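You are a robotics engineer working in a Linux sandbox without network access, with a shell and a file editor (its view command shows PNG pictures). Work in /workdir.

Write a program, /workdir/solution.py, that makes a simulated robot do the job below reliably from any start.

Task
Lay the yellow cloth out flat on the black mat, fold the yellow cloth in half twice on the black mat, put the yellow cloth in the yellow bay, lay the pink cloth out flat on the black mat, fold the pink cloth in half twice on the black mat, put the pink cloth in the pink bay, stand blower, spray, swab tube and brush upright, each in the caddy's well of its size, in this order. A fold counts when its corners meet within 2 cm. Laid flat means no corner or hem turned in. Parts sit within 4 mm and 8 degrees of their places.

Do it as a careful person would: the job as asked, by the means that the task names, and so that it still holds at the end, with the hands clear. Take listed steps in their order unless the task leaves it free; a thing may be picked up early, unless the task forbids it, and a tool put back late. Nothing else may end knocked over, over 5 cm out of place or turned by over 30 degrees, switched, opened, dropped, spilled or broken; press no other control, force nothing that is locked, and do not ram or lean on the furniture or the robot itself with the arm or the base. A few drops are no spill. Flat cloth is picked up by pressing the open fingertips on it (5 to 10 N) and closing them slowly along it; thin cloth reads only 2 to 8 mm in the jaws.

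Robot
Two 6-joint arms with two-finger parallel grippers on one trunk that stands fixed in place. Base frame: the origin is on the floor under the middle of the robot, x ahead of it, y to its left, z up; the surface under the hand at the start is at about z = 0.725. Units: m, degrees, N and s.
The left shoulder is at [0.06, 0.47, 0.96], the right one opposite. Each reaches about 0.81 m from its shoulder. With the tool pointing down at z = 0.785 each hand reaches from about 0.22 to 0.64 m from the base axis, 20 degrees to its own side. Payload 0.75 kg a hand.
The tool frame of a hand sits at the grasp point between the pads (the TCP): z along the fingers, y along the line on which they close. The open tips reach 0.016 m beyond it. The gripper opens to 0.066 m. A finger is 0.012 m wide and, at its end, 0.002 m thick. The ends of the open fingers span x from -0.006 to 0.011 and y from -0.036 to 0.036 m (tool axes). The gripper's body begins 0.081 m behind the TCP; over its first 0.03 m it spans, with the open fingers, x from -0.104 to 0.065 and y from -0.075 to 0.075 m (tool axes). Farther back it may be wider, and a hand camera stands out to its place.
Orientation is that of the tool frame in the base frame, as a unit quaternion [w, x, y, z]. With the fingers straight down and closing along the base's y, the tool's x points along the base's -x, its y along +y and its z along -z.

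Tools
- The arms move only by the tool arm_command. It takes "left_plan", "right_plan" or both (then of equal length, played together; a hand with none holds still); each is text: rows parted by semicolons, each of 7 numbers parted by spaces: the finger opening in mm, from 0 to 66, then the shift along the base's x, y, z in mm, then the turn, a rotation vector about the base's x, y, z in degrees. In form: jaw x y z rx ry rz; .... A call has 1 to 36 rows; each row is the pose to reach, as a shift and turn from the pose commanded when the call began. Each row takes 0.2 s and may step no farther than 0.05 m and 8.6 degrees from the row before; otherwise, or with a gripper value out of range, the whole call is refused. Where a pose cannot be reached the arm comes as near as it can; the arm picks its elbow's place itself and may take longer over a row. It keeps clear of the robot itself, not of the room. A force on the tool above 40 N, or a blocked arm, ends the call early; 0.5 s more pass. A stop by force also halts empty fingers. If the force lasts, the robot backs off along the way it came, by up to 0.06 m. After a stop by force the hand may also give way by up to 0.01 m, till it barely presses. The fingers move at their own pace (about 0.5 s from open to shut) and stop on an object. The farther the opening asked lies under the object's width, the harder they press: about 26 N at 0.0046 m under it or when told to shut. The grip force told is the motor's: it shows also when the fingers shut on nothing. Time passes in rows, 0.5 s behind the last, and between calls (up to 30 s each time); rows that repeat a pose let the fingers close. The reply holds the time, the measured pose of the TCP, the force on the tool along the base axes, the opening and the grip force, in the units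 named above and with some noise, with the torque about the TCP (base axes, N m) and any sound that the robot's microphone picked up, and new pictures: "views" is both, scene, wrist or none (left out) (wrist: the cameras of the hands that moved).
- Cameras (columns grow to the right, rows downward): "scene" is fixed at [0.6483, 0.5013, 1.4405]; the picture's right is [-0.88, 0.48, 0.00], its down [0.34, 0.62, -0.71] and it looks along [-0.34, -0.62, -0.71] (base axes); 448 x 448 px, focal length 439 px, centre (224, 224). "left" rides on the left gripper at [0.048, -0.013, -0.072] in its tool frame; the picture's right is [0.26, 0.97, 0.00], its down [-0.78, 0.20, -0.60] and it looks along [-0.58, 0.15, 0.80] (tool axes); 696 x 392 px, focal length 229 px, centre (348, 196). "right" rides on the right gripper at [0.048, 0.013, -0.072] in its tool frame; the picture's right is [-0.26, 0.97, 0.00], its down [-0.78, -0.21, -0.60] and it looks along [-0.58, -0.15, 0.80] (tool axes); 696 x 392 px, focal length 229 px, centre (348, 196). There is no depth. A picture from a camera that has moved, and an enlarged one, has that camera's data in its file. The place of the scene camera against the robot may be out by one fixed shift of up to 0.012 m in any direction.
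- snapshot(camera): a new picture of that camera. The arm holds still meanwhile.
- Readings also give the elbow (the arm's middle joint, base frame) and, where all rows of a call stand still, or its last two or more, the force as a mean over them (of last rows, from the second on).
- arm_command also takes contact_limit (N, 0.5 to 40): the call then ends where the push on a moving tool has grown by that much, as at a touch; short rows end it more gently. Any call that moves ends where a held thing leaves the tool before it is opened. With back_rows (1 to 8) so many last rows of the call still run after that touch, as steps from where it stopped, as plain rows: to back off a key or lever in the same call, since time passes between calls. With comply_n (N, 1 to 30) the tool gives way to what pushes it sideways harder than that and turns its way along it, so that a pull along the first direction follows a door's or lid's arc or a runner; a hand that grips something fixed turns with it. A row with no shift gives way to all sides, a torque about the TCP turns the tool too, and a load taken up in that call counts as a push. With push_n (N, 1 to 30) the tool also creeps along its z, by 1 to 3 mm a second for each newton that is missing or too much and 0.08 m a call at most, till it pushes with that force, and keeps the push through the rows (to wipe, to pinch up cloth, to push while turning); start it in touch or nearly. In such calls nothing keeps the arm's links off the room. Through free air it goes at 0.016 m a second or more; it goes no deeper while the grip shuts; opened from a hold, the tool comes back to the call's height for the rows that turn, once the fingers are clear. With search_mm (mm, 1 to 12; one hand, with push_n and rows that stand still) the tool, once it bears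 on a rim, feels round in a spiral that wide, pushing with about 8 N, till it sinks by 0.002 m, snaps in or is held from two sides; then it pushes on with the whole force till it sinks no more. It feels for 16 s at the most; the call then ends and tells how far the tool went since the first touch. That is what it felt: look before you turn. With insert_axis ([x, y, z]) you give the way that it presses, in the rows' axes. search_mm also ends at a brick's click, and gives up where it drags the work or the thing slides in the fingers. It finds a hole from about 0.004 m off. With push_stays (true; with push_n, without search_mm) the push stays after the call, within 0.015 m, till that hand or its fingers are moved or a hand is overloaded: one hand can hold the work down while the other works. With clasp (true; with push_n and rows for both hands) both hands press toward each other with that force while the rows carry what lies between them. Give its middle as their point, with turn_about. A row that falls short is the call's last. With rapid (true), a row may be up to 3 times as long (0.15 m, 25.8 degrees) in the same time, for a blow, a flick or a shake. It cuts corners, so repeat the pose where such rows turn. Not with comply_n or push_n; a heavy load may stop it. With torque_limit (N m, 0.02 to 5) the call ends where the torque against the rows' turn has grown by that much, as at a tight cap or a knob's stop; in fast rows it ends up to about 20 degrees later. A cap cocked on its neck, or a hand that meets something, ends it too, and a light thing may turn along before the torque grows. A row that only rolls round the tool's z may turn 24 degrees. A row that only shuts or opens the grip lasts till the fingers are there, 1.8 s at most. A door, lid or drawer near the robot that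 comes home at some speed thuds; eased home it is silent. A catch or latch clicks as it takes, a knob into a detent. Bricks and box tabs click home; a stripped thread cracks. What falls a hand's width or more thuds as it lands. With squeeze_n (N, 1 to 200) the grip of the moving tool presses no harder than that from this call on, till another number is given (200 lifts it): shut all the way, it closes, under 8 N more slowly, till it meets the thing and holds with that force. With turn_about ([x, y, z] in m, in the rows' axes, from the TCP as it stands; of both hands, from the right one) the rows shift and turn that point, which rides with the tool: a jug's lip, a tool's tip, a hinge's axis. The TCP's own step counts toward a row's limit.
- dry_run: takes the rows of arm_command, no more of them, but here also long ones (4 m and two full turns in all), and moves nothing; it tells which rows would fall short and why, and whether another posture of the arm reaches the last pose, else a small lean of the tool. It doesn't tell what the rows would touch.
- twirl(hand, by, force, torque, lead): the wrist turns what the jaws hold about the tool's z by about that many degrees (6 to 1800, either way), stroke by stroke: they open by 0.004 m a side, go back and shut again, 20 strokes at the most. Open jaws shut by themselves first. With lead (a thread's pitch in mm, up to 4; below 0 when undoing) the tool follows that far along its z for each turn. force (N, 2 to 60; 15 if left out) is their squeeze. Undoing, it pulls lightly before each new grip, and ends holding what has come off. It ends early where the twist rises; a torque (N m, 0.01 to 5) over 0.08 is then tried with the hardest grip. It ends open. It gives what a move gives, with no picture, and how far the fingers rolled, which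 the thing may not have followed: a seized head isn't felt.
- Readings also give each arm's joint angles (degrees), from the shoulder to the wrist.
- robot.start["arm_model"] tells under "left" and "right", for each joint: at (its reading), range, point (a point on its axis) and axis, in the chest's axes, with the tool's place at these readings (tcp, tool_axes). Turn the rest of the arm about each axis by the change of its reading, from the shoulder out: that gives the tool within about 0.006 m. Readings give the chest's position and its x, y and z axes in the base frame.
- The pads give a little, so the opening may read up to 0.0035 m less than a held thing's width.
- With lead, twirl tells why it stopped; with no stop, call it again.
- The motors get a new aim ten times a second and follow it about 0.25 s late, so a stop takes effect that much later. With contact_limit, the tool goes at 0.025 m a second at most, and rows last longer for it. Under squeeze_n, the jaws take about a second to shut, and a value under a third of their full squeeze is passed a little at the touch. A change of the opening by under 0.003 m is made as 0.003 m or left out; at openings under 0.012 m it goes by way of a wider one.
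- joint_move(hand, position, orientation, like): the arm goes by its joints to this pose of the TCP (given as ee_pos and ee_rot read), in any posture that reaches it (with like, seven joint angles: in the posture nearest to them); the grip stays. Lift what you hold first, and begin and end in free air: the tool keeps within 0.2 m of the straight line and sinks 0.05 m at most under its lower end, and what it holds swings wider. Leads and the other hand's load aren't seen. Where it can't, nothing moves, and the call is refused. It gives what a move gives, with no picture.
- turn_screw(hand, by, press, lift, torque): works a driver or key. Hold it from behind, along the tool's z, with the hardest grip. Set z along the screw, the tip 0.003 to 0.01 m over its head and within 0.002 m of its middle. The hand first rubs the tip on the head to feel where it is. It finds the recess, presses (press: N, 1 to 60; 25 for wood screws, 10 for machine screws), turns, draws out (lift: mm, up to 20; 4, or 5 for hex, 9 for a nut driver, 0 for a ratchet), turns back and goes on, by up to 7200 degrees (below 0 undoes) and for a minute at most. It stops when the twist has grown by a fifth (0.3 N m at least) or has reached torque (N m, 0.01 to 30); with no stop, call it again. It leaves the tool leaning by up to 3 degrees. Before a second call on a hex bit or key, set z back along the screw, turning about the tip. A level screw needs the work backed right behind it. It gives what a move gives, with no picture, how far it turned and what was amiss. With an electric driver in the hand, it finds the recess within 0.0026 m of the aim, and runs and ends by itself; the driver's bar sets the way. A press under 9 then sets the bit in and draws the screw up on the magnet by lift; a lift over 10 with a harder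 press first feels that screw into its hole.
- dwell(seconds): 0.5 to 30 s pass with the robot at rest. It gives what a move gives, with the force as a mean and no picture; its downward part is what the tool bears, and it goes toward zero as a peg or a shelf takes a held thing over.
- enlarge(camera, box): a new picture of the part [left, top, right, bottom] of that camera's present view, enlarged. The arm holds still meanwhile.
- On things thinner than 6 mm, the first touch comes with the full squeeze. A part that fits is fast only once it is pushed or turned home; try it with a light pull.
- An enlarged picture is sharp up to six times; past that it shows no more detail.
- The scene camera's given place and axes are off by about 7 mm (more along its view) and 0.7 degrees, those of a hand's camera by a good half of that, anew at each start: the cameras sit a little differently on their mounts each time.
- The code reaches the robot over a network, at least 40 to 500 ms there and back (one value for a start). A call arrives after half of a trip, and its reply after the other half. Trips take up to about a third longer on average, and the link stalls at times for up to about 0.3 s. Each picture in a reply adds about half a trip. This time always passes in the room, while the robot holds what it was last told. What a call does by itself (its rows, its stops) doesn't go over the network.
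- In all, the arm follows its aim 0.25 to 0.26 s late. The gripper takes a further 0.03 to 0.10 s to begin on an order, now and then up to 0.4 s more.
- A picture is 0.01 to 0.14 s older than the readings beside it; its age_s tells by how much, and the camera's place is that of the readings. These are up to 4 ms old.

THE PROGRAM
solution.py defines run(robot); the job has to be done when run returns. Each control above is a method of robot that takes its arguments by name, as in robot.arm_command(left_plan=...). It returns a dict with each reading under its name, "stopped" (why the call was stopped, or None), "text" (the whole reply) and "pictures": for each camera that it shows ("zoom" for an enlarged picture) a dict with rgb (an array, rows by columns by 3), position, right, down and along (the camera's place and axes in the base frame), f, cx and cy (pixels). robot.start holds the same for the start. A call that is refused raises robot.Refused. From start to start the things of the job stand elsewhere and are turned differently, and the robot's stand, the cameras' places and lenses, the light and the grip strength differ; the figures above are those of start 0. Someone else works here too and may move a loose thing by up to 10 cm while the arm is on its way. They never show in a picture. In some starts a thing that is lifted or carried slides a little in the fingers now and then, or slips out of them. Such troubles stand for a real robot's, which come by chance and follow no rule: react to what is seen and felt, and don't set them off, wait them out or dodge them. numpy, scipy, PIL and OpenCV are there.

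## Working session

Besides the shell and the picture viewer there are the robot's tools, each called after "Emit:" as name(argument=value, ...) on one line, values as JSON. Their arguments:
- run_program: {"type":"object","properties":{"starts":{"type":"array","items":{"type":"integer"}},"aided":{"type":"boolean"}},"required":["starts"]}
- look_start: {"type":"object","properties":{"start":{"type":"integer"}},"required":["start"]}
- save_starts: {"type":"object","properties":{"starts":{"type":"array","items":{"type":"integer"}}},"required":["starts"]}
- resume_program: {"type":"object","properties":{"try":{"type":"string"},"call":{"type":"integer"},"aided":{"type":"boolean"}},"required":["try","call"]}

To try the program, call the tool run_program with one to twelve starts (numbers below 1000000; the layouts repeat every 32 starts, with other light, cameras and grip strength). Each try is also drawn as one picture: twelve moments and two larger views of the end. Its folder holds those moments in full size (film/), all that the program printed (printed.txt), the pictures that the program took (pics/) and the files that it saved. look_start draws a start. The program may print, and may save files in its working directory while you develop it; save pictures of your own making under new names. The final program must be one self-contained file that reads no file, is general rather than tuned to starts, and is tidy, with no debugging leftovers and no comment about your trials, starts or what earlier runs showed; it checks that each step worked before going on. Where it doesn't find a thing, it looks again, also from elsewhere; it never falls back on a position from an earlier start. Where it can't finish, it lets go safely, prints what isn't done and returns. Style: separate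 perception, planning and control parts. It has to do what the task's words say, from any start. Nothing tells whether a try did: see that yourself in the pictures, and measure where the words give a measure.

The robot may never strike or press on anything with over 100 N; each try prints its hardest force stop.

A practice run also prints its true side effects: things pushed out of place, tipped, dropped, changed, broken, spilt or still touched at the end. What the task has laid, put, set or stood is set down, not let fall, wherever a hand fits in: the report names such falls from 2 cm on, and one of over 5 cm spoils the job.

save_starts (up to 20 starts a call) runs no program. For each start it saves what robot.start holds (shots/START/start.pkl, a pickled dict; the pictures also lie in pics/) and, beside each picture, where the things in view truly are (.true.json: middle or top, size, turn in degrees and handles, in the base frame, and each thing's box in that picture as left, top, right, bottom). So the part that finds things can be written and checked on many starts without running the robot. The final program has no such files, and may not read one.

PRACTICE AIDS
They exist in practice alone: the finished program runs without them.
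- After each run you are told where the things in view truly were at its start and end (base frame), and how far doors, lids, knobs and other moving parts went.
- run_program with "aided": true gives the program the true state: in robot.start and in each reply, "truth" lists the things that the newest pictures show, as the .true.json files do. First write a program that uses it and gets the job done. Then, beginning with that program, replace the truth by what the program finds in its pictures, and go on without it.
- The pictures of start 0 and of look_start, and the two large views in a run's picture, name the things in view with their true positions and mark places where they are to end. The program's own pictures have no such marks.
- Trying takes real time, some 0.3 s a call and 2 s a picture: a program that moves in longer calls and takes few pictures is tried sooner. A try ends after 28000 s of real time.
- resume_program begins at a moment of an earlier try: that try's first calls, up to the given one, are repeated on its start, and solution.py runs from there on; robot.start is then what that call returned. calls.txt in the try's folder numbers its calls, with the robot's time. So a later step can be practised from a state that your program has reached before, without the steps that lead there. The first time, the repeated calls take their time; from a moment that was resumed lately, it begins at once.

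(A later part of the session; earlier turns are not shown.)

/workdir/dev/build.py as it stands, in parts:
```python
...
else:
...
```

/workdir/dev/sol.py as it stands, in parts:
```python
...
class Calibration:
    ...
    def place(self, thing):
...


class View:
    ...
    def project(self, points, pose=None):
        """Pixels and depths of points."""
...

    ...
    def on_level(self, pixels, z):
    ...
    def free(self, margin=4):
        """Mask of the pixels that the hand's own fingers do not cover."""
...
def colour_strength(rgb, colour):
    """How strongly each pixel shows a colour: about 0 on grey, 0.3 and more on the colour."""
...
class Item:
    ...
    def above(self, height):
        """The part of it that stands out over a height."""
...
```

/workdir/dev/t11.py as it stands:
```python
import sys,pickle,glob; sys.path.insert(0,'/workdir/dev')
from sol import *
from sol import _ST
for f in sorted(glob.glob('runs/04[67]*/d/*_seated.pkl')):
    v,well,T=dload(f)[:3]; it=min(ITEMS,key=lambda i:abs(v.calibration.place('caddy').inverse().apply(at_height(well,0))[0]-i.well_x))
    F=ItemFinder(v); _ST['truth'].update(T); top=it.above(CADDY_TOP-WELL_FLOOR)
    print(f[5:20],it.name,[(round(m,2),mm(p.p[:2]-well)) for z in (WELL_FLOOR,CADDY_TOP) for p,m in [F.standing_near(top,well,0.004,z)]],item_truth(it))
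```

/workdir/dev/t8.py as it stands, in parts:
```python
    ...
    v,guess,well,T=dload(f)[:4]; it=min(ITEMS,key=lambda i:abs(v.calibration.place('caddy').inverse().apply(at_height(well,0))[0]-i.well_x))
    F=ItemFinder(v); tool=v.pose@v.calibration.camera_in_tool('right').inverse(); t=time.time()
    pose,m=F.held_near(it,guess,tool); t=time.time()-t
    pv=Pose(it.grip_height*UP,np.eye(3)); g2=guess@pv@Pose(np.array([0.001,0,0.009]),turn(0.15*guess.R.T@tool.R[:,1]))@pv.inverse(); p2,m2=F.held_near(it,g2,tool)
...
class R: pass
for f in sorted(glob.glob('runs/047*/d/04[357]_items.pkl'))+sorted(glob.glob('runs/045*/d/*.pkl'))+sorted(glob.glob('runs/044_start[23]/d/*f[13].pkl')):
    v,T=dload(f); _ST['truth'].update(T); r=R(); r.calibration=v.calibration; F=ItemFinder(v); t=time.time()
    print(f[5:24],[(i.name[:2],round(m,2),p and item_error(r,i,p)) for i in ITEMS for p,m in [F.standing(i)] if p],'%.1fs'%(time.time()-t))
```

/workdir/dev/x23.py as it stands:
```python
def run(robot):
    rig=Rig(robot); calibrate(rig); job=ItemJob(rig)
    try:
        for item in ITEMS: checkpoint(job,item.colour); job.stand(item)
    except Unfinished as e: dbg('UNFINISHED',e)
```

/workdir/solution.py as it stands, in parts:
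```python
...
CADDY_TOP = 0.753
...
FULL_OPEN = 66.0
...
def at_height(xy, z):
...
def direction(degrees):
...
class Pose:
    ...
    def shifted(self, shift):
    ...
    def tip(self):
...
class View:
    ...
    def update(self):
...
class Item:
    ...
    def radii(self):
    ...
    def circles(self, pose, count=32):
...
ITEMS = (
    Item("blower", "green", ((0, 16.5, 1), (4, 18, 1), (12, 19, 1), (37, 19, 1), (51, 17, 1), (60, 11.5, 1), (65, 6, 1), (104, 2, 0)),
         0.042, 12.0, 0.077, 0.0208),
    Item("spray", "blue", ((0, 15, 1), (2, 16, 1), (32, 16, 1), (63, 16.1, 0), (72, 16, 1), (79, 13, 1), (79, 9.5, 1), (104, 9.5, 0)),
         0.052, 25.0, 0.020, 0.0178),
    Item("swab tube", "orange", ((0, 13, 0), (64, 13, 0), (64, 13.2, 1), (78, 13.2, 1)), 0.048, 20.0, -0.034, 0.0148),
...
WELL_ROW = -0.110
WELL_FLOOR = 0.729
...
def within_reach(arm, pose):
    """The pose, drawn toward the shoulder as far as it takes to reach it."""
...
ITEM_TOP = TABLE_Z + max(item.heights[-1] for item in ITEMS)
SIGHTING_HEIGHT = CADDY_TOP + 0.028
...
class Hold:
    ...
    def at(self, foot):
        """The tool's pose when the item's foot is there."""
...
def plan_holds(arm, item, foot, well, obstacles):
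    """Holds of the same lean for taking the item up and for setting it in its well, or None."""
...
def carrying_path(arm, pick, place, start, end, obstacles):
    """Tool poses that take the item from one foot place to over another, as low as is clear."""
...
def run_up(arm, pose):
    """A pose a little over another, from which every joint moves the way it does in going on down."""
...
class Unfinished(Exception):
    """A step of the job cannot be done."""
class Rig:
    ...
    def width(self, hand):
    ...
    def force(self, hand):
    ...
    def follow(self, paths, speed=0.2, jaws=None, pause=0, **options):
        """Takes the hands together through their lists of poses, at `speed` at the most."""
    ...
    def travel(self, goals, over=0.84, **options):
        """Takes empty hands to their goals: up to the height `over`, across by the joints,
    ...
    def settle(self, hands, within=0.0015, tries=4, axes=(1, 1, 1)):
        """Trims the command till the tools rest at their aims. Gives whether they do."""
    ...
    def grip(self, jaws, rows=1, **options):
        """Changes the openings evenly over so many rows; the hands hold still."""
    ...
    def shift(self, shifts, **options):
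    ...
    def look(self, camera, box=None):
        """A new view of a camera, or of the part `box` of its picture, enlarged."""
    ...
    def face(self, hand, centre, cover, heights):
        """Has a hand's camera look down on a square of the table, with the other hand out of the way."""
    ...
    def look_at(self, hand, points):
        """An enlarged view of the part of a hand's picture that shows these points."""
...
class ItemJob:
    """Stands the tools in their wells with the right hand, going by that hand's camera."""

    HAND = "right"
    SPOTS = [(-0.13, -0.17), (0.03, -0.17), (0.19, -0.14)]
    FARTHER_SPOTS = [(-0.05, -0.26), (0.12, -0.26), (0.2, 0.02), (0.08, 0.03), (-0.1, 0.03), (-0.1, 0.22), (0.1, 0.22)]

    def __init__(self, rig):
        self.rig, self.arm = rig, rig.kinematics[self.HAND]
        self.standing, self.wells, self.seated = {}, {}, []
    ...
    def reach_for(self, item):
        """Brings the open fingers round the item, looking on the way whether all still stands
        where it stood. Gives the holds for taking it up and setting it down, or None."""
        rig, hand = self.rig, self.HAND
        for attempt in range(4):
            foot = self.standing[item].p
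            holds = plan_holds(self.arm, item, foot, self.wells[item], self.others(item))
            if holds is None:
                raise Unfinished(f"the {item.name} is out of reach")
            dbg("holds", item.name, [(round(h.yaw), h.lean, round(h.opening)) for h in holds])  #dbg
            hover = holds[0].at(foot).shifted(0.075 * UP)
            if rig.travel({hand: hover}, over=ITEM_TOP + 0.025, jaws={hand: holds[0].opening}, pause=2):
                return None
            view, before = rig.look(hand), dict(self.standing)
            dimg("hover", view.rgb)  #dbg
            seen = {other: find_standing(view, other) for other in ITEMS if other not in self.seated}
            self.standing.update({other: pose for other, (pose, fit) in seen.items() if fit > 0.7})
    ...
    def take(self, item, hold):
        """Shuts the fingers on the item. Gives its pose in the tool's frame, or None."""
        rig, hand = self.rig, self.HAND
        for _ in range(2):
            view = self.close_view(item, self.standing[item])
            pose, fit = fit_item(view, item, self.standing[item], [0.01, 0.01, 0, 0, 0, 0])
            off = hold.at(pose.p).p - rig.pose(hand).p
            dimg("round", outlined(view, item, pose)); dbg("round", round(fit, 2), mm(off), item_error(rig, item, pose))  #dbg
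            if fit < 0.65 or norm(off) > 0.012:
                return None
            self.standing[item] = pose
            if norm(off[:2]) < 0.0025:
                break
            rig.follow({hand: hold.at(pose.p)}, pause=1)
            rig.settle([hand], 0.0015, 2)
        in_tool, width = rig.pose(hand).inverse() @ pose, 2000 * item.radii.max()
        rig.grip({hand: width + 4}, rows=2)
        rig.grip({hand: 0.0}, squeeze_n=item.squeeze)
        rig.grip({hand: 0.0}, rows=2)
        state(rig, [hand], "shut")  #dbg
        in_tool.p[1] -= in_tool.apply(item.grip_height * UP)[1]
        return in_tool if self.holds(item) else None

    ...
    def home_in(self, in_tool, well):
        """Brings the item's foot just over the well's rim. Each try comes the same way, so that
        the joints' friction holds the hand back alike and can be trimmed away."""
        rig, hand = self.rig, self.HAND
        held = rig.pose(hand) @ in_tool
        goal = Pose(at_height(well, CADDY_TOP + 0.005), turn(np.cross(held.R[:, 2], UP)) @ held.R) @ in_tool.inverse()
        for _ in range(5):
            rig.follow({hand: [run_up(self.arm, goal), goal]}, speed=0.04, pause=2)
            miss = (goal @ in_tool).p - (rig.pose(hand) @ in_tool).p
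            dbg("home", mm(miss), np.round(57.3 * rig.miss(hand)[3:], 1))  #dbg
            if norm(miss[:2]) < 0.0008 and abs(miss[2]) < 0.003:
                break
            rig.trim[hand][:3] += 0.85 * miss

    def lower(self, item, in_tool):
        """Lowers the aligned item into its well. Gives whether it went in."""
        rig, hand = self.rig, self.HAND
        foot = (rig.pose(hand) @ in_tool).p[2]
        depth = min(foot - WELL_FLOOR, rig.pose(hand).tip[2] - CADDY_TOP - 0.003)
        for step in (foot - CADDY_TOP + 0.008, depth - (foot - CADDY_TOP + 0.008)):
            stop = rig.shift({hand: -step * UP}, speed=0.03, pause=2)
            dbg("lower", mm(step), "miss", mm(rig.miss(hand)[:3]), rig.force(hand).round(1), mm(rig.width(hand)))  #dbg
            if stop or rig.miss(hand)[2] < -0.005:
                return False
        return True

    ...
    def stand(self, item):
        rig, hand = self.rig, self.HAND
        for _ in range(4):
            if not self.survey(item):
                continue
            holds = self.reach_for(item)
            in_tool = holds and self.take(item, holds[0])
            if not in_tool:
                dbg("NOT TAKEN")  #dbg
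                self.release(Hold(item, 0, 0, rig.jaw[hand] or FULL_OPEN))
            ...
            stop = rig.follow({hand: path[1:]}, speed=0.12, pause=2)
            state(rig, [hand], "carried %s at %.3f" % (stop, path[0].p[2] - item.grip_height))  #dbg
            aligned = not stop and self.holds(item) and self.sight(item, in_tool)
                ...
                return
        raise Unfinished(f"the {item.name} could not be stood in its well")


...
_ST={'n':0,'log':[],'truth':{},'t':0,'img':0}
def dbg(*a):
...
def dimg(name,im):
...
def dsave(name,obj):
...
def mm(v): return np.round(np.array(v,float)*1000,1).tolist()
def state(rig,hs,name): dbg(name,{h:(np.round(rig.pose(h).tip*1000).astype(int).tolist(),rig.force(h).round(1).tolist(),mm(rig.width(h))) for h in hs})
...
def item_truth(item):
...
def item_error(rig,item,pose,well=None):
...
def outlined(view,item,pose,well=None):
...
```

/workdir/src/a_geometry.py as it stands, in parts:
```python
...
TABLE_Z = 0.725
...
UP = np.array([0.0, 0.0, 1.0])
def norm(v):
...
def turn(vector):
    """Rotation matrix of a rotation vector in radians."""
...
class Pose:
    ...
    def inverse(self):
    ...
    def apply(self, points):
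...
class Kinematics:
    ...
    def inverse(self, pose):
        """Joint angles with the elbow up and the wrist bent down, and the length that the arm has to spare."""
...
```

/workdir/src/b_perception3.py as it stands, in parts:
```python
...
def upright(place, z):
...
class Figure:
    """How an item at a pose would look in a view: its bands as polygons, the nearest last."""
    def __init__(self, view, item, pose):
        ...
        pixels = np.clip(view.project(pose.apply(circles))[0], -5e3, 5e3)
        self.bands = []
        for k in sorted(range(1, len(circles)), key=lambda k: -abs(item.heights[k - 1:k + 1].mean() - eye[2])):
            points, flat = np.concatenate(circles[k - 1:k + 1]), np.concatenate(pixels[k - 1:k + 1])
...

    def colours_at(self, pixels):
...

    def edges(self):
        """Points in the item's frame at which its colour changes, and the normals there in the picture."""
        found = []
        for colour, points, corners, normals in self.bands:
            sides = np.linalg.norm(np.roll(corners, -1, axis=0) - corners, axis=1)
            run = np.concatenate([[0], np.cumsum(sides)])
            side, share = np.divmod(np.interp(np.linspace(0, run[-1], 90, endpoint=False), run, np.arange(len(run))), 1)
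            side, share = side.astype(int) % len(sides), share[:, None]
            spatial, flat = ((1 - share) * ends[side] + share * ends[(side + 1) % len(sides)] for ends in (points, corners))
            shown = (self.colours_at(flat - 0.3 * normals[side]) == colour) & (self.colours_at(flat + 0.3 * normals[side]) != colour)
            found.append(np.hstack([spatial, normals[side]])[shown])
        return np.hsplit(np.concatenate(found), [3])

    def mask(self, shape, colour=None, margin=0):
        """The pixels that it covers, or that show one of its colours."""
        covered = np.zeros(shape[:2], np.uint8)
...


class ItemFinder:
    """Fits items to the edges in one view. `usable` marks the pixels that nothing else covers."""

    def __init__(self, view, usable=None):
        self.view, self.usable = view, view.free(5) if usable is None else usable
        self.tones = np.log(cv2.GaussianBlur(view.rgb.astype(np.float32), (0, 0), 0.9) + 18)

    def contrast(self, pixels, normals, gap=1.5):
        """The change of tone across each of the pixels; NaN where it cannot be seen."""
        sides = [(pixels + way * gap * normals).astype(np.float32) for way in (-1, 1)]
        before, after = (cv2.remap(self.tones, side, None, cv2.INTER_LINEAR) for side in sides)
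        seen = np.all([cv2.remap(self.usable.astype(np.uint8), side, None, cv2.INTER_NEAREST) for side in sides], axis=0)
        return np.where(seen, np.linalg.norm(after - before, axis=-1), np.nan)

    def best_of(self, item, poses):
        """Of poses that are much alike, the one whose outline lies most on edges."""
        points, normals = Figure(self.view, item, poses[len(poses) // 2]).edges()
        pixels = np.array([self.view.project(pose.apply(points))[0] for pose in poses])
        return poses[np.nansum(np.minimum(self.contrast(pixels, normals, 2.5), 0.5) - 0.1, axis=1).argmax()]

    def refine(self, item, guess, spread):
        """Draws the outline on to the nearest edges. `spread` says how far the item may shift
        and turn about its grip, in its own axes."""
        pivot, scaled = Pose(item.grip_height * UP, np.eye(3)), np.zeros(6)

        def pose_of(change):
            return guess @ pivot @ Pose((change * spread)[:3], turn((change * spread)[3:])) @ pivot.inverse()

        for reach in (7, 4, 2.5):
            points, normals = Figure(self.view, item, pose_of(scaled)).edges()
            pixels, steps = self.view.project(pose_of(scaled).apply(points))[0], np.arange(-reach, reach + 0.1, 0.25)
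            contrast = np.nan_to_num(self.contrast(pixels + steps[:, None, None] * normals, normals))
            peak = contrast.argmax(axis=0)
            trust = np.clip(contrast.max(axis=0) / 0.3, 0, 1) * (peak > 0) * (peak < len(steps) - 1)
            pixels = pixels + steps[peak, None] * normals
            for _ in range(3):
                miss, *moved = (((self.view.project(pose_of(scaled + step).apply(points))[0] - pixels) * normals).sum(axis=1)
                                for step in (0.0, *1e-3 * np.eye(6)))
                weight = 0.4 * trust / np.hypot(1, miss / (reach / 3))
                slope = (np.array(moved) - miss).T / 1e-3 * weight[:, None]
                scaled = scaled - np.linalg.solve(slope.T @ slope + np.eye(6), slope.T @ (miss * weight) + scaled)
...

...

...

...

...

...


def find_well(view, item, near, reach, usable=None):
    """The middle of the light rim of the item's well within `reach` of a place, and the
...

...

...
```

View /workdir/view/a.png

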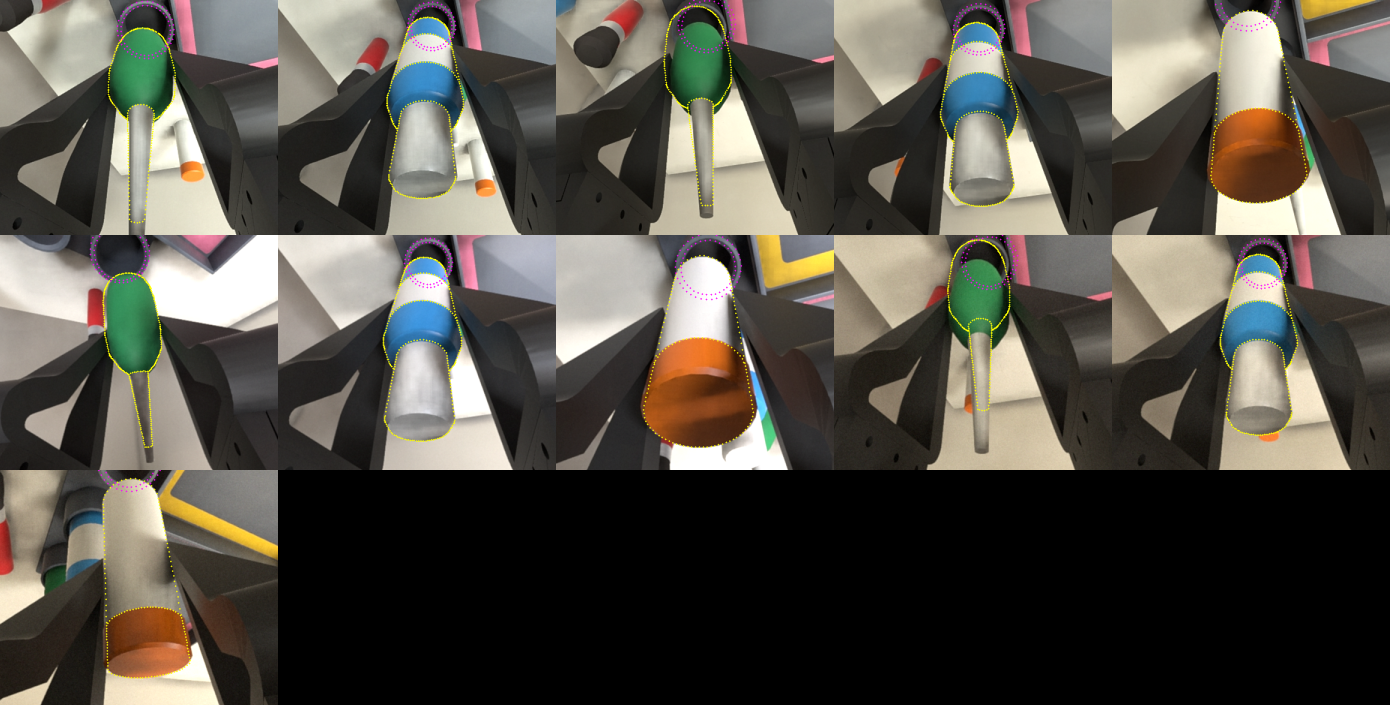

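```bash
cd /workdir; python3 - <<'E'
p='src/b_perception3.py'; s=open(p).read()
a=s.index("    def edges(self):"); b=s.index("    def mask(self")
s=s[:a]+'''    def edges(self):
        """Points in the item's frame at which its colour changes, the normals there in the picture,
        and whether the item's own colour lies inside."""
        found = []
        for colour, points, corners, normals in self.bands:
            sides = np.linalg.norm(np.roll(corners, -1, axis=0) - corners, axis=1)
            run = np.concatenate([[0], np.cumsum(sides)])
            side, share = np.divmod(np.interp(np.linspace(0, run[-1], 90, endpoint=False), run, np.arange(len(run))), 1)
            side, share = side.astype(int) % len(sides), share[:, None]
            spatial, flat = ((1 - share) * ends[side] + share * ends[(side + 1) % len(sides)] for ends in (points, corners))
            shown = (self.colours_at(flat - 0.3 * normals[side]) == colour) & (self.colours_at(flat + 0.3 * normals[side]) != colour)
            found.append((spatial[shown], normals[side][shown], np.full(shown.sum(), colour == self.colour)))
        return [np.concatenate(part) for part in zip(*found)]

'''+s[b:]
s=s.replace("        self.bands = []\n","        self.colour, self.bands = item.colour, []\n")
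a=s.index("class ItemFinder:"); b=s.index("def find_well(")
s=s[:a]+'''class ItemFinder:
    """Fits an item to the edges in one view."""

    def __init__(self, view, item):
        self.view, self.item, self.usable = view, item, view.free(3)
        self.tones = np.log(cv2.GaussianBlur(view.rgb.astype(np.float32), (0, 0), 0.9) + 18)
        self.tint = colour_strength(view.rgb, item.colour)
        self.pivot = Pose(item.grip_height * UP, np.eye(3))

    def contrast(self, pixels, normals, tinted, gap=1.5):
        """The change of tone across each of the pixels; NaN where it cannot be seen.
        It counts little where the item's colour should lie inside and does not."""
        sides = [(pixels + way * gap * normals).astype(np.float32) for way in (-1, 1)]
        inner, outer = (cv2.remap(self.tones, side, None, cv2.INTER_LINEAR) for side in sides)
        seen = np.all([cv2.remap(self.usable.astype(np.uint8), side, None, cv2.INTER_NEAREST) for side in sides], axis=0)
        plausible = ~tinted | (cv2.remap(self.tint, sides[0], None, cv2.INTER_LINEAR) > 0.02)
        return np.where(seen, np.minimum(np.linalg.norm(outer - inner, axis=-1), np.where(plausible, 9.0, 0.08)), np.nan)

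    def moved(self, pose, shift, swing):
        """The pose after a shift and a turn about the item's grip, in its own axes."""
        return pose @ self.pivot @ Pose(shift, turn(swing)) @ self.pivot.inverse()

    def best_of(self, poses):
        """Of poses that are much alike, the one whose outline lies most on edges."""
        points, *edges = Figure(self.view, self.item, poses[len(poses) // 2]).edges()
        pixels = np.array([self.view.project(pose.apply(points))[0] for pose in poses])
        return poses[np.nansum(np.minimum(self.contrast(pixels, *edges, 2.5), 0.5) - 0.1, axis=1).argmax()]

    def refine(self, guess, spread):
        """Draws the outline on to the nearest edges. `spread` says how far the item may shift and turn."""
        scaled = np.zeros(6)

        def pose_of(change):
            return self.moved(guess, *np.split(change * spread, 2))

        for reach in (7, 4, 2.5):
            points, normals, tinted = Figure(self.view, self.item, pose_of(scaled)).edges()
            pixels, steps = self.view.project(pose_of(scaled).apply(points))[0], np.arange(-reach, reach + 0.1, 0.25)
            contrast = np.nan_to_num(self.contrast(pixels + steps[:, None, None] * normals, normals, tinted))
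            peak = contrast.argmax(axis=0)
            trust = np.clip(contrast.max(axis=0) / 0.3, 0, 1) * (peak > 0) * (peak < len(steps) - 1)
            pixels = pixels + steps[peak, None] * normals
            for _ in range(3):
                miss, *moved = (((self.view.project(pose_of(scaled + step).apply(points))[0] - pixels) * normals).sum(axis=1)
                                for step in (0.0, *1e-3 * np.eye(6)))
                weight = 0.4 * trust / np.hypot(1, miss / (reach / 3))
                slope = (np.array(moved) - miss).T / 1e-3 * weight[:, None]
                scaled = scaled - np.linalg.solve(slope.T @ slope + np.eye(6), slope.T @ (miss * weight) + scaled)
        return pose_of(scaled)

    def match(self, pose):
        """From 0 to 1: how much of the outline lies on edges, and of the coloured part shows its colour."""
        figure = Figure(self.view, self.item, pose)
        points, normals, tinted = figure.edges()
        pixels = self.view.project(pose.apply(points))[0]
        on, *beside = self.contrast(pixels + np.array([0, -3.5, 3.5])[:, None, None] * normals, normals, tinted)
        coloured = self.tint[figure.mask(self.usable.shape, self.item.colour) & self.usable]
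        if len(coloured) < 20 or np.isfinite(on).mean() < 0.3:
            return 0.0
        sharp = (on > 0.06) & (on > np.nan_to_num(np.fmin(*beside)) * 1.3)
        return float(min(sharp[np.isfinite(on)].mean(), 1.25 * (coloured > 0.04).mean()))

    def standing_near(self, place, reach, z=TABLE_Z):
        """The upright item within reach of a place, and how well it matches."""
        steps = np.linspace(-reach, reach, 21)
        pose = self.best_of([upright(place[:2] + shift, z) for shift in itertools.product(steps, steps)])
        pose = self.refine(pose, np.array([0.005, 0.005, 0, 0, 0, 0]))
        return pose, self.match(pose)

    def held_near(self, guess, tool):
        """The item in the fingers, where it may have slid and swung, and how well it matches."""
        closing = guess.R.T @ tool.R[:, 1]
        moves = itertools.product(np.linspace(-0.016, 0.016, 17), np.linspace(-0.003, 0.003, 5), np.linspace(-0.3, 0.3, 21))
        moved = self.best_of([self.moved(guess, slide * UP + aside * closing, swing * closing) for slide, aside, swing in moves])
        loose, tight = np.array([[3, 3, 4, 40, 40, 0], [1, 1, 2, 20, 20, 0]]) / 1000
        poses = [self.refine(self.refine(start, loose), tight) for start in (guess, moved)]
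        return max(((pose, self.match(pose)) for pose in poses), key=lambda entry: entry[1])

    def patches(self):
        """Where the largest patches of the item's colour lie in the picture. Dark brown does not pass for orange."""
        red = self.view.rgb[..., 0]
        lit = red > (self.item.colour == "orange") * 0.4 * np.percentile(red, 97)
        patches, _ = ndimage.label((self.tint > 0.2) & lit & self.usable)
        sizes = np.bincount(patches.ravel())[1:]
        return [np.argwhere(patches == 1 + k).mean(axis=0)[::-1] for k in np.argsort(-sizes)[:3] if sizes[k] >= 25]

    def standing(self):
        """The upright item anywhere on the table, and how well it matches."""
        places = [self.view.on_level(patch, TABLE_Z + self.item.colour_height) for patch in self.patches()]
        found = [self.standing_near(place, 0.025) for place in places if 0.1 < place[0] < 0.9 and abs(place[1]) < 0.85]
        return max(found, key=lambda entry: entry[1], default=(None, 0.0))


'''+s[b:]
open(p,'w').write(s)
s=open('dev/t8.py').read()
s=s.replace("F=ItemFinder(v); tool","F=ItemFinder(v,it); tool").replace("F.held_near(it,","F.held_near(").replace("F=ItemFinder(v); t=","t=").replace("F.standing(i)","ItemFinder(v,i).standing()")
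open('dev/t8.py','w').write(s)
s=open('dev/t11.py').read()
s=s.replace("F=ItemFinder(v); ","").replace("F.standing_near(top,","ItemFinder(v,top).standing_near(")
open('dev/t11.py','w').write(s)
E
python3 dev/build.py lib; python3 dev/t8.py 2>&1 | cut -c1-150; python3 dev/t11.py | cut -c1-90
```

```text
1/d/06 blower 0.92 0.36 slid [0.2, 0.1, -4.7] tilt [1.9 0.1] off [4.8, -2.7, 23.9] ([5.0, -4.0], 783.0, 0) | again 0.92 [0.1, 0.0, -0.2] 0.4s
1/d/10 spray 1.00 0.37 slid [-2.4, 1.0, -0.6] tilt [ 1.3 -0.1] off [-1.7, -2.0, 27.4] ([-1.0, -3.0], 781.0, 0) | again 1.00 [0.0, 0.0, -0.0] 0.3s
13/d/0 blower 0.93 0.39 slid [2.8, 2.6, -4.6] tilt [ 2.2 -0.6] off [0.1, 0.0, 21.7] ([0.0, -1.0], 780.0, 0) | again 0.93 [-0.1, -0.0, 0.2] 0.3s
13/d/0 spray 0.98 0.45 slid [-1.1, 2.3, 0.3] tilt [1.4 0.1] off [-0.7, -2.0, 27.8] ([-1.0, -3.0], 781.0, 0) | again 0.98 [-0.0, -0.0, 0.0] 0.2s
13/d/1 swab tube 0.92 0.19 slid [-1.9, 2.3, -2.2] tilt [ 1.1 -0.2] off [4.6, -0.9, 33.9] ([3.0, -1.0], 788.0, 1) | again 0.92 [-0.1, 0.0, 0.1] 0.2s
24/d/0 blower 0.93 0.27 slid [1.6, -0.6, -3.2] tilt [ 1.2 -2.1] off [7.3, -5.6, 30.7] ([5.0, -2.0], 786.0, 1) | again 0.94 [1.3, -1.8, -0.6] 0.3s
24/d/0 spray 0.99 0.46 slid [-1.7, 1.2, 1.2] tilt [ 1.1 -0.3] off [1.0, -3.0, 29.8] ([1.0, -5.0], 782.0, 0) | again 0.99 [0.0, 0.0, -0.0] 0.3s
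24/d/1 swab tube 1.00 0.30 slid [0.2, 0.6, 0.4] tilt [ 1.4 -0.2] off [-2.1, -2.2, 25.3] ([-2.0, -3.0], 779.0, 0) | again 0.80 [-0.7, 0.4, 3.2] 0.2s
31/d/0 blower 0.89 0.43 slid [2.0, 1.6, -4.7] tilt [2.  0.3] off [1.5, -3.4, 24.0] ([2.0, -4.0], 782.0, 1) | again 0.87 [-0.0, -0.0, 0.2] 0.2s
31/d/0 spray 0.95 0.41 slid [-2.6, 2.2, -0.6] tilt [ 1.4 -0. ] off [-2.6, -2.6, 29.6] ([-3.0, -4.0], 783.0, 0) | again 0.95 [-0.0, -0.0, -0.0] 0.3s
31/d/1 swab tube 0.96 0.14 slid [-2.4, 0.4, -1.1] tilt [2.4 1.1] off [1.6, -1.6, 36.7] ([1.0, -3.0], 790.0, 0) | again 0.96 [0.0, -0.0, 0.0] 0.2s
047_start1/d/047_it [('bl', 0.98, [-1, 2]), ('sp', 0.97, [0, 1]), ('sw', 0.86, [1, 2]), ('br', 0.9, [0, 2])] 0.4s
047_start13/d/043_i [('bl', 1.0, [1, 2]), ('sp', 0.98, [1, 2]), ('sw', 0.91, [0, 2]), ('br', 0.88, [1, 2])] 0.4s
047_start13/d/045_i [('bl', 0.0, [0, 1]), ('sp', 0.77, [0, 1]), ('sw', 0.91, [1, 1])] 0.3s
047_start13/d/047_i [('sw', 1.0, [0, 1])] 0.1s
047_start24/d/043_i [('bl', 0.94, [2, 2]), ('sp', 0.94, [1, 3]), ('sw', 0.99, [1, 2]), ('br', 0.8, [2, 2])] 0.4s
047_start24/d/045_i [('bl', 0.97, [0, 1]), ('sp', 0.81, [0, 2]), ('br', 0.58, [1, 1])] 0.3s
047_start24/d/047_i [('bl', 0.97, [0, 0]), ('sp', 0.97, [-3, -1]), ('sw', 0.96, [-3, -1]), ('br', 0.91, [-1, -1])] 0.4s
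047_start31/d/043_i [('bl', 0.9, [0, 2]), ('sp', 0.81, [0, 2]), ('sw', 0.9, [2, 2]), ('br', 0.91, [0, 2])] 0.3s
047_start31/d/045_i [('bl', 1.0, [-1, 1]), ('sp', 0.47, [-1, 0]), ('sw', 0.9, [0, 2]), ('br', 0.83, [-1, 2])] 0.2s
047_start31/d/047_i [('sw', 0.95, [0, 1]), ('br', 0.79, [-1, 1])] 0.2s
045_start0/d/043_sa [('bl', 0.89, [0, 1]), ('sp', 0.75, [0, 1]), ('br', 0.0, [-22, 56])] 0.2s
045_start0/d/044_ss [('bl', 0.88, [0, 1]), ('sp', 0.69, [0, 2]), ('br', 0.86, [0, 0])] 0.3s
045_start0/d/046_sd [('bl', 0.78, [0, 1]), ('sp', 0.02, [25, 46]), ('sw', 0.79, [1, -3]), ('br', 0.93, [0, 1])] 0.3s
045_start0/d/047_ss [('sp', 0.0, [-1, 2]), ('sw', 0.72, [-1, 2]), ('br', 0.92, [0, 1])] 0.3s
044_start2/d/047_f1 [('bl', 0.97, [2, -1]), ('sp', 0.94, [5, -3]), ('sw', 0.78, [11, 0]), ('br', 0.87, [6, -3])] 0.4s
044_start2/d/053_f3 [('br', 0.96, [0, 0])] 0.1s
044_start3/d/047_f1 [('bl', 0.99, [4, -3]), ('sp', 0.92, [14, -4]), ('sw', 0.82, [7, -4]), ('br', 0.65, [16, -5])] 0.3s
044_start3/d/053_f3 [('sp', 0.94, [0, 0]), ('br', 0.98, [1, 1])] 0.2s
047_start1/d/07 blower [(0.94, [-1.4, 0.3]), (0.33, [-4.8, 3.7])] ('true', [0.0, -1.0], 'f
047_start1/d/10 spray [(0.91, [1.0, -0.8]), (0.39, [-3.9, 2.5])] ('true', [0.0, -2.0], 'fo
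047_start13/d/0 blower [(0.93, [-1.6, -0.6]), (0.3, [-4.8, 2.4])] ('true', [0.0, -2.0], 'f
047_start13/d/0 spray [(0.84, [1.1, -1.0]), (0.33, [-4.2, 0.9])] ('true', [-1.0, -2.0], 'f
047_start24/d/0 blower [(0.91, [-0.9, -0.3]), (0.11, [-3.9, 3.0])] ('true', [0.0, -1.0], '
047_start24/d/1 spray [(0.77, [1.0, -0.9]), (0.36, [-3.6, 1.6])] ('true', [0.0, -2.0], 'fo
047_start24/d/1 swab tube [(0.9, [1.0, -0.6]), (0.46, [-2.1, 0.2])] ('true', [0.0, -1.0], 
047_start31/d/0 blower [(0.94, [-1.5, -0.3]), (0.35, [-5.1, 2.9])] ('true', [0.0, -2.0], '
047_start31/d/1 spray [(0.87, [0.2, -0.2]), (0.38, [-4.1, 1.8])] ('true', [-1.0, -1.0], 'f
```

```bash
cd /workdir; cat > src/e_job3.py <<'E'


# --------------------------------------------------------------------------------------
# The job: the cleaning tools
# --------------------------------------------------------------------------------------
class ItemJob:
    """Stands the tools in their wells with the right hand, going by that hand's camera."""

    HAND = "right"
    SPOTS = [(-0.13, -0.17), (0.03, -0.17), (0.19, -0.14)]
    FARTHER_SPOTS = [(-0.05, -0.26), (0.12, -0.26), (0.2, 0.02), (0.08, 0.03), (-0.1, 0.03), (-0.1, 0.22), (0.1, 0.22)]

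    def __init__(self, rig):
        self.rig, self.arm = rig, rig.kinematics[self.HAND]
        self.standing, self.seated, self.well = {}, [], None

    @property
    def loose(self):
        return [item for item in ITEMS if item not in self.seated]

    def others(self, item):
        return {other: pose for other, pose in self.standing.items() if other is not item}

    def survey(self, wanted):
        """Looks for all the items that are not yet in their wells. Gives whether the wanted one
        and its well were found."""
        rig, caddy = self.rig, self.rig.calibration.place("caddy")
        items, wells = {}, []
        for count, spot in enumerate(self.SPOTS + self.FARTHER_SPOTS):
            if count >= len(self.SPOTS) and len(items) == len(self.loose) and wells:
                break
            rig.face(self.HAND, caddy.apply([*spot, 0.0])[:2], 0.1, (0.3, 0.34))
            view = rig.look(self.HAND)
            dsave("items", (view, dict(_ST["truth"])))  #dbg
            for item in self.loose:
                pose, match = ItemFinder(view, item).standing()
                merit = match - norm(pose.p[:2] - view.pose.p[:2]) if match > 0.6 else -1.0
                if merit > items.get(item, (-1.0,))[0]:
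                    items[item] = (merit, pose)
            well, clearness = find_well(view, wanted, caddy.apply([wanted.well_x, WELL_ROW, 0.0]), 0.12)
            wells += [(clearness, well)] * (clearness > 0.42)
        self.standing.update({item: pose for item, (_, pose) in items.items()})
        self.well = max(wells, key=lambda entry: entry[0])[1] if wells else None
        dbg("survey", count, {i.name: (round(m, 2), item_error(rig, i, p)) for i, (m, p) in items.items()}, [(round(c, 2), mm(w - caddy.apply([wanted.well_x, WELL_ROW, 0.0])[:2])) for c, w in wells])  #dbg
        return wanted in items and bool(wells)

    def close_view(self, item, *poses):
        """An enlarged view that shows the item at these poses."""
        points = np.concatenate([pose.apply(item.circles(8)).reshape(-1, 3) for pose in poses])
        return self.rig.look_at(self.HAND, np.concatenate([points + shift for shift in 0.008 * np.concatenate([np.eye(3), -np.eye(3)])]))

    def reach_for(self, item):
        """Brings the open fingers round the item, looking on the way whether all still stands
        where it stood. Gives the holds for taking it up and setting it down, or None."""
        rig, hand = self.rig, self.HAND
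        holds = plan_holds(self.arm, item, self.standing[item].p, self.well, self.others(item))
        if holds is None:
            raise Unfinished(f"the {item.name} is out of reach")
        dbg("holds", item.name, [(round(h.yaw), h.lean, round(h.opening)) for h in holds])  #dbg
        hover = holds[0].at(self.standing[item].p).shifted(0.075 * UP)
        if rig.travel({hand: hover}, over=ITEM_TOP + 0.025, jaws={hand: holds[0].opening}, pause=2):
            return None
        view = rig.look(hand)
        pose, match = ItemFinder(view, item).standing_near(self.standing[item].p, 0.012)
        seen = {other: ItemFinder(view, other).standing() for other in self.loose if other is not item}
        dimg("hover", outlined(view, item, pose)); dsave("hover", (view, self.standing[item], dict(_ST["truth"])))  #dbg
        dbg("hover", round(match, 2), mm(pose.p - self.standing[item].p), {i.name: (round(f, 2), p and item_error(rig, i, p)) for i, (p, f) in seen.items()})  #dbg
        if match < 0.65 or any(sure > 0.75 and (other not in self.standing or norm(place.p - self.standing[other].p) > 0.015)
                               for other, (place, sure) in seen.items()):
            return None
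        self.standing[item] = pose
        rig.follow({hand: holds[0].at(pose.p).shifted(0.075 * UP)}, pause=1)
        rig.settle([hand], 0.002, 2)
        if rig.follow({hand: holds[0].at(pose.p)}, speed=0.08, pause=1):
            return None
        rig.settle([hand], 0.0015, 3)
        return holds

    def take(self, item, hold):
        """Shuts the fingers on the item. Gives its pose in the tool's frame, or None."""
        rig, hand = self.rig, self.HAND
        for _ in range(2):
            view = self.close_view(item, self.standing[item])
            pose, match = ItemFinder(view, item).standing_near(self.standing[item].p, 0.006)
            off = hold.at(pose.p).p - rig.pose(hand).p
            dimg("round", outlined(view, item, pose)); dsave("round", (view, self.standing[item], dict(_ST["truth"])))  #dbg
            dbg("round", round(match, 2), mm(off), item_error(rig, item, pose))  #dbg
            if match < 0.6 or norm(off) > 0.012:
                return None
            self.standing[item] = pose
            if norm(off[:2]) < 0.0025:
                break
            rig.follow({hand: hold.at(pose.p)}, pause=1)
            rig.settle([hand], 0.0015, 2)
        in_tool = rig.pose(hand).inverse() @ pose
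        rig.grip({hand: 2000 * item.radii.max() + 4}, rows=2)
        rig.grip({hand: 0.0}, squeeze_n=item.squeeze)
        rig.grip({hand: 0.0}, rows=2)
        state(rig, [hand], "shut")  #dbg
        in_tool.p[1] -= in_tool.apply(item.grip_height * UP)[1]
        return in_tool if self.holds(item) else None

    def holds(self, item):
        return abs(self.rig.width(self.HAND) - 2 * item.radii.max() + 0.002) < 0.007

    def sight(self, item, in_tool):
        """Looks past the held item at its well. Gives the item's pose in the tool's frame, or None."""
        tool = self.rig.pose(self.HAND)
        view = self.close_view(item, tool @ in_tool, upright(self.well, CADDY_TOP - 0.01))
        pose, match = ItemFinder(view, item).held_near(tool @ in_tool, tool)
        well, clearness = find_well(view, item, self.well, 0.012, view.free(2) & ~Figure(view, item, pose).mask(view.rgb.shape, margin=2))
        dimg("over", outlined(view, item, pose, well)); dsave("over", (view, tool @ in_tool, self.well, dict(_ST["truth"])))  #dbg
        dbg("over", "match %.2f clear %.2f" % (match, clearness), "slid", mm(pose.p - (tool @ in_tool).p), "tilt", np.round(57.3 * pose.R[:2, 2], 1), "well", mm(well - self.well), "off", mm(pose.p - at_height(well, CADDY_TOP)), item_truth(item))  #dbg
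        if match < 0.72:
            return None
        self.well = well if clearness > 0.13 else self.well
        return tool.inverse() @ pose

    def pose_for(self, in_tool, foot):
        """The tool's pose that has the held item stand at a place, set upright if it leans much."""
        held = self.rig.pose(self.HAND) @ in_tool
        lean = np.cross(held.R[:, 2], UP)
        return Pose(foot, turn(lean * (norm(lean) > np.radians(3))) @ held.R) @ in_tool.inverse()

    def home_in(self, in_tool):
        """Brings the item's foot just over the well's rim. Each try comes the same way, so that
        the joints' friction holds the hand back alike and can be trimmed away."""
        rig, hand = self.rig, self.HAND
        goal = self.pose_for(in_tool, at_height(self.well, CADDY_TOP + 0.005))
        for _ in range(5):
            rig.follow({hand: [run_up(self.arm, goal), goal]}, speed=0.04, pause=2)
            miss = (goal @ in_tool).p - (rig.pose(hand) @ in_tool).p
            dbg("home", mm(miss), np.round(57.3 * rig.miss(hand)[3:], 1))  #dbg
            if norm(miss[:2]) < 0.0008 and abs(miss[2]) < 0.003:
                break
            rig.trim[hand][:3] += 0.85 * miss

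    def lower(self, in_tool):
        """Lowers the aligned item into its well. Gives whether it went in."""
        rig, hand = self.rig, self.HAND
        foot = (rig.pose(hand) @ in_tool).p[2]
        depth = min(foot - WELL_FLOOR, rig.pose(hand).tip[2] - CADDY_TOP - 0.003)
        entry = foot - CADDY_TOP + 0.008
        for step, slack in ((entry, 0.004), (depth - entry, 0.008)):
            stop = rig.shift({hand: -step * UP}, speed=0.03, pause=2)
            dbg("lower", mm(step), "miss", mm(rig.miss(hand)[:3]), rig.force(hand).round(1), mm(rig.width(hand)))  #dbg
            if stop or rig.miss(hand)[2] < -slack:
                return False
        return True

    def insert(self, item, in_tool):
        """Sights, aligns and lowers the item, which hangs over its well. Gives whether it went in."""
        rig, hand = self.rig, self.HAND
        for attempt in range(4):
            if attempt:
                aside = at_height(0.012 * direction(120 * attempt), 0.0)
                rig.shift({hand: (SIGHTING_HEIGHT - (rig.aim[hand] @ in_tool).p[2]) * UP}, speed=0.05)
                rig.shift({hand: at_height(self.well - (rig.aim[hand] @ in_tool).p[:2], 0.0) + aside}, speed=0.05, pause=2)
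            if not self.holds(item):
                return False
            seen = self.sight(item, in_tool)
            if seen:
                in_tool = seen
                self.home_in(in_tool)
                dbg("homed", item_truth(item))  #dbg
                if self.lower(in_tool) and self.holds(item):
                    return True
        return False

    def release(self, opening):
        rig, hand = self.rig, self.HAND
        rig.grip({hand: min(1000 * rig.width(hand), FULL_OPEN)})
        rig.grip({hand: max(opening, rig.jaw[hand])}, rows=3)
        rig.follow({hand: within_reach(self.arm, rig.aim[hand].shifted(0.075 * UP))}, speed=0.08, pause=1)

    def put_back(self, item, hold, path):
        """Takes the item back the way it came and sets it down where it stood."""
        rig, hand = self.rig, self.HAND
        dbg("PUT BACK")  #dbg
        if self.holds(item):
            rig.shift({hand: max(0.0, path[-1].p[2] - rig.aim[hand].p[2]) * UP}, speed=0.05)
            rig.follow({hand: path[::-1]}, speed=0.12)
            rig.follow({hand: hold.at(self.standing[item].p)}, speed=0.05, pause=1, contact_limit=12)
        self.release(hold.opening)

    def is_seated(self, item):
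        """Whether the item stands on the floor of its well."""
        top = item.above(CADDY_TOP - WELL_FLOOR)
        for attempt in range(2):
            if attempt:
                self.rig.face(self.HAND, self.well, 0.05, (0.24, 0.28))
            view = self.close_view(item, upright(self.well, WELL_FLOOR))
            pose, match = ItemFinder(view, top).standing_near(self.well, 0.004, WELL_FLOOR)
            dimg("seated", outlined(view, top, pose)); dsave("seated", (view, self.well, dict(_ST["truth"])))  #dbg
            dbg("seated", round(match, 2), mm(pose.p[:2] - self.well), item_truth(item))  #dbg
            if match > 0.65:
                return True
        return False

    def stand(self, item):
        rig, hand = self.rig, self.HAND
        for _ in range(6):
            holds = self.survey(item) and self.reach_for(item)
            in_tool = holds and self.take(item, holds[0])
            path = in_tool and carrying_path(self.arm, *holds, self.standing[item].p, at_height(self.well, 0.0), self.others(item))
            if not path:
                dbg("NOT TAKEN")  #dbg
                self.release(holds[0].opening if holds else 0.0)
                continue
            rig.follow({hand: path[:1]}, speed=0.08)
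            stop = rig.follow({hand: path[1:]}, speed=0.12, pause=2)
            state(rig, [hand], "carried %s at %.3f" % (stop, path[0].p[2] - item.grip_height))  #dbg
            if stop or not self.insert(item, in_tool):
                self.put_back(item, holds[0], path)
                continue
            self.release(holds[1].opening)
            if self.is_seated(item):
                self.seated.append(item)
                self.standing[item] = upright(self.well, WELL_FLOOR)
                return
        raise Unfinished(f"the {item.name} could not be stood in its well")
E
python3 dev/build.py dev/x23.py; python3 -c "import ast;ast.parse(open('solution.py').read())"
```

```text
(no output)
```

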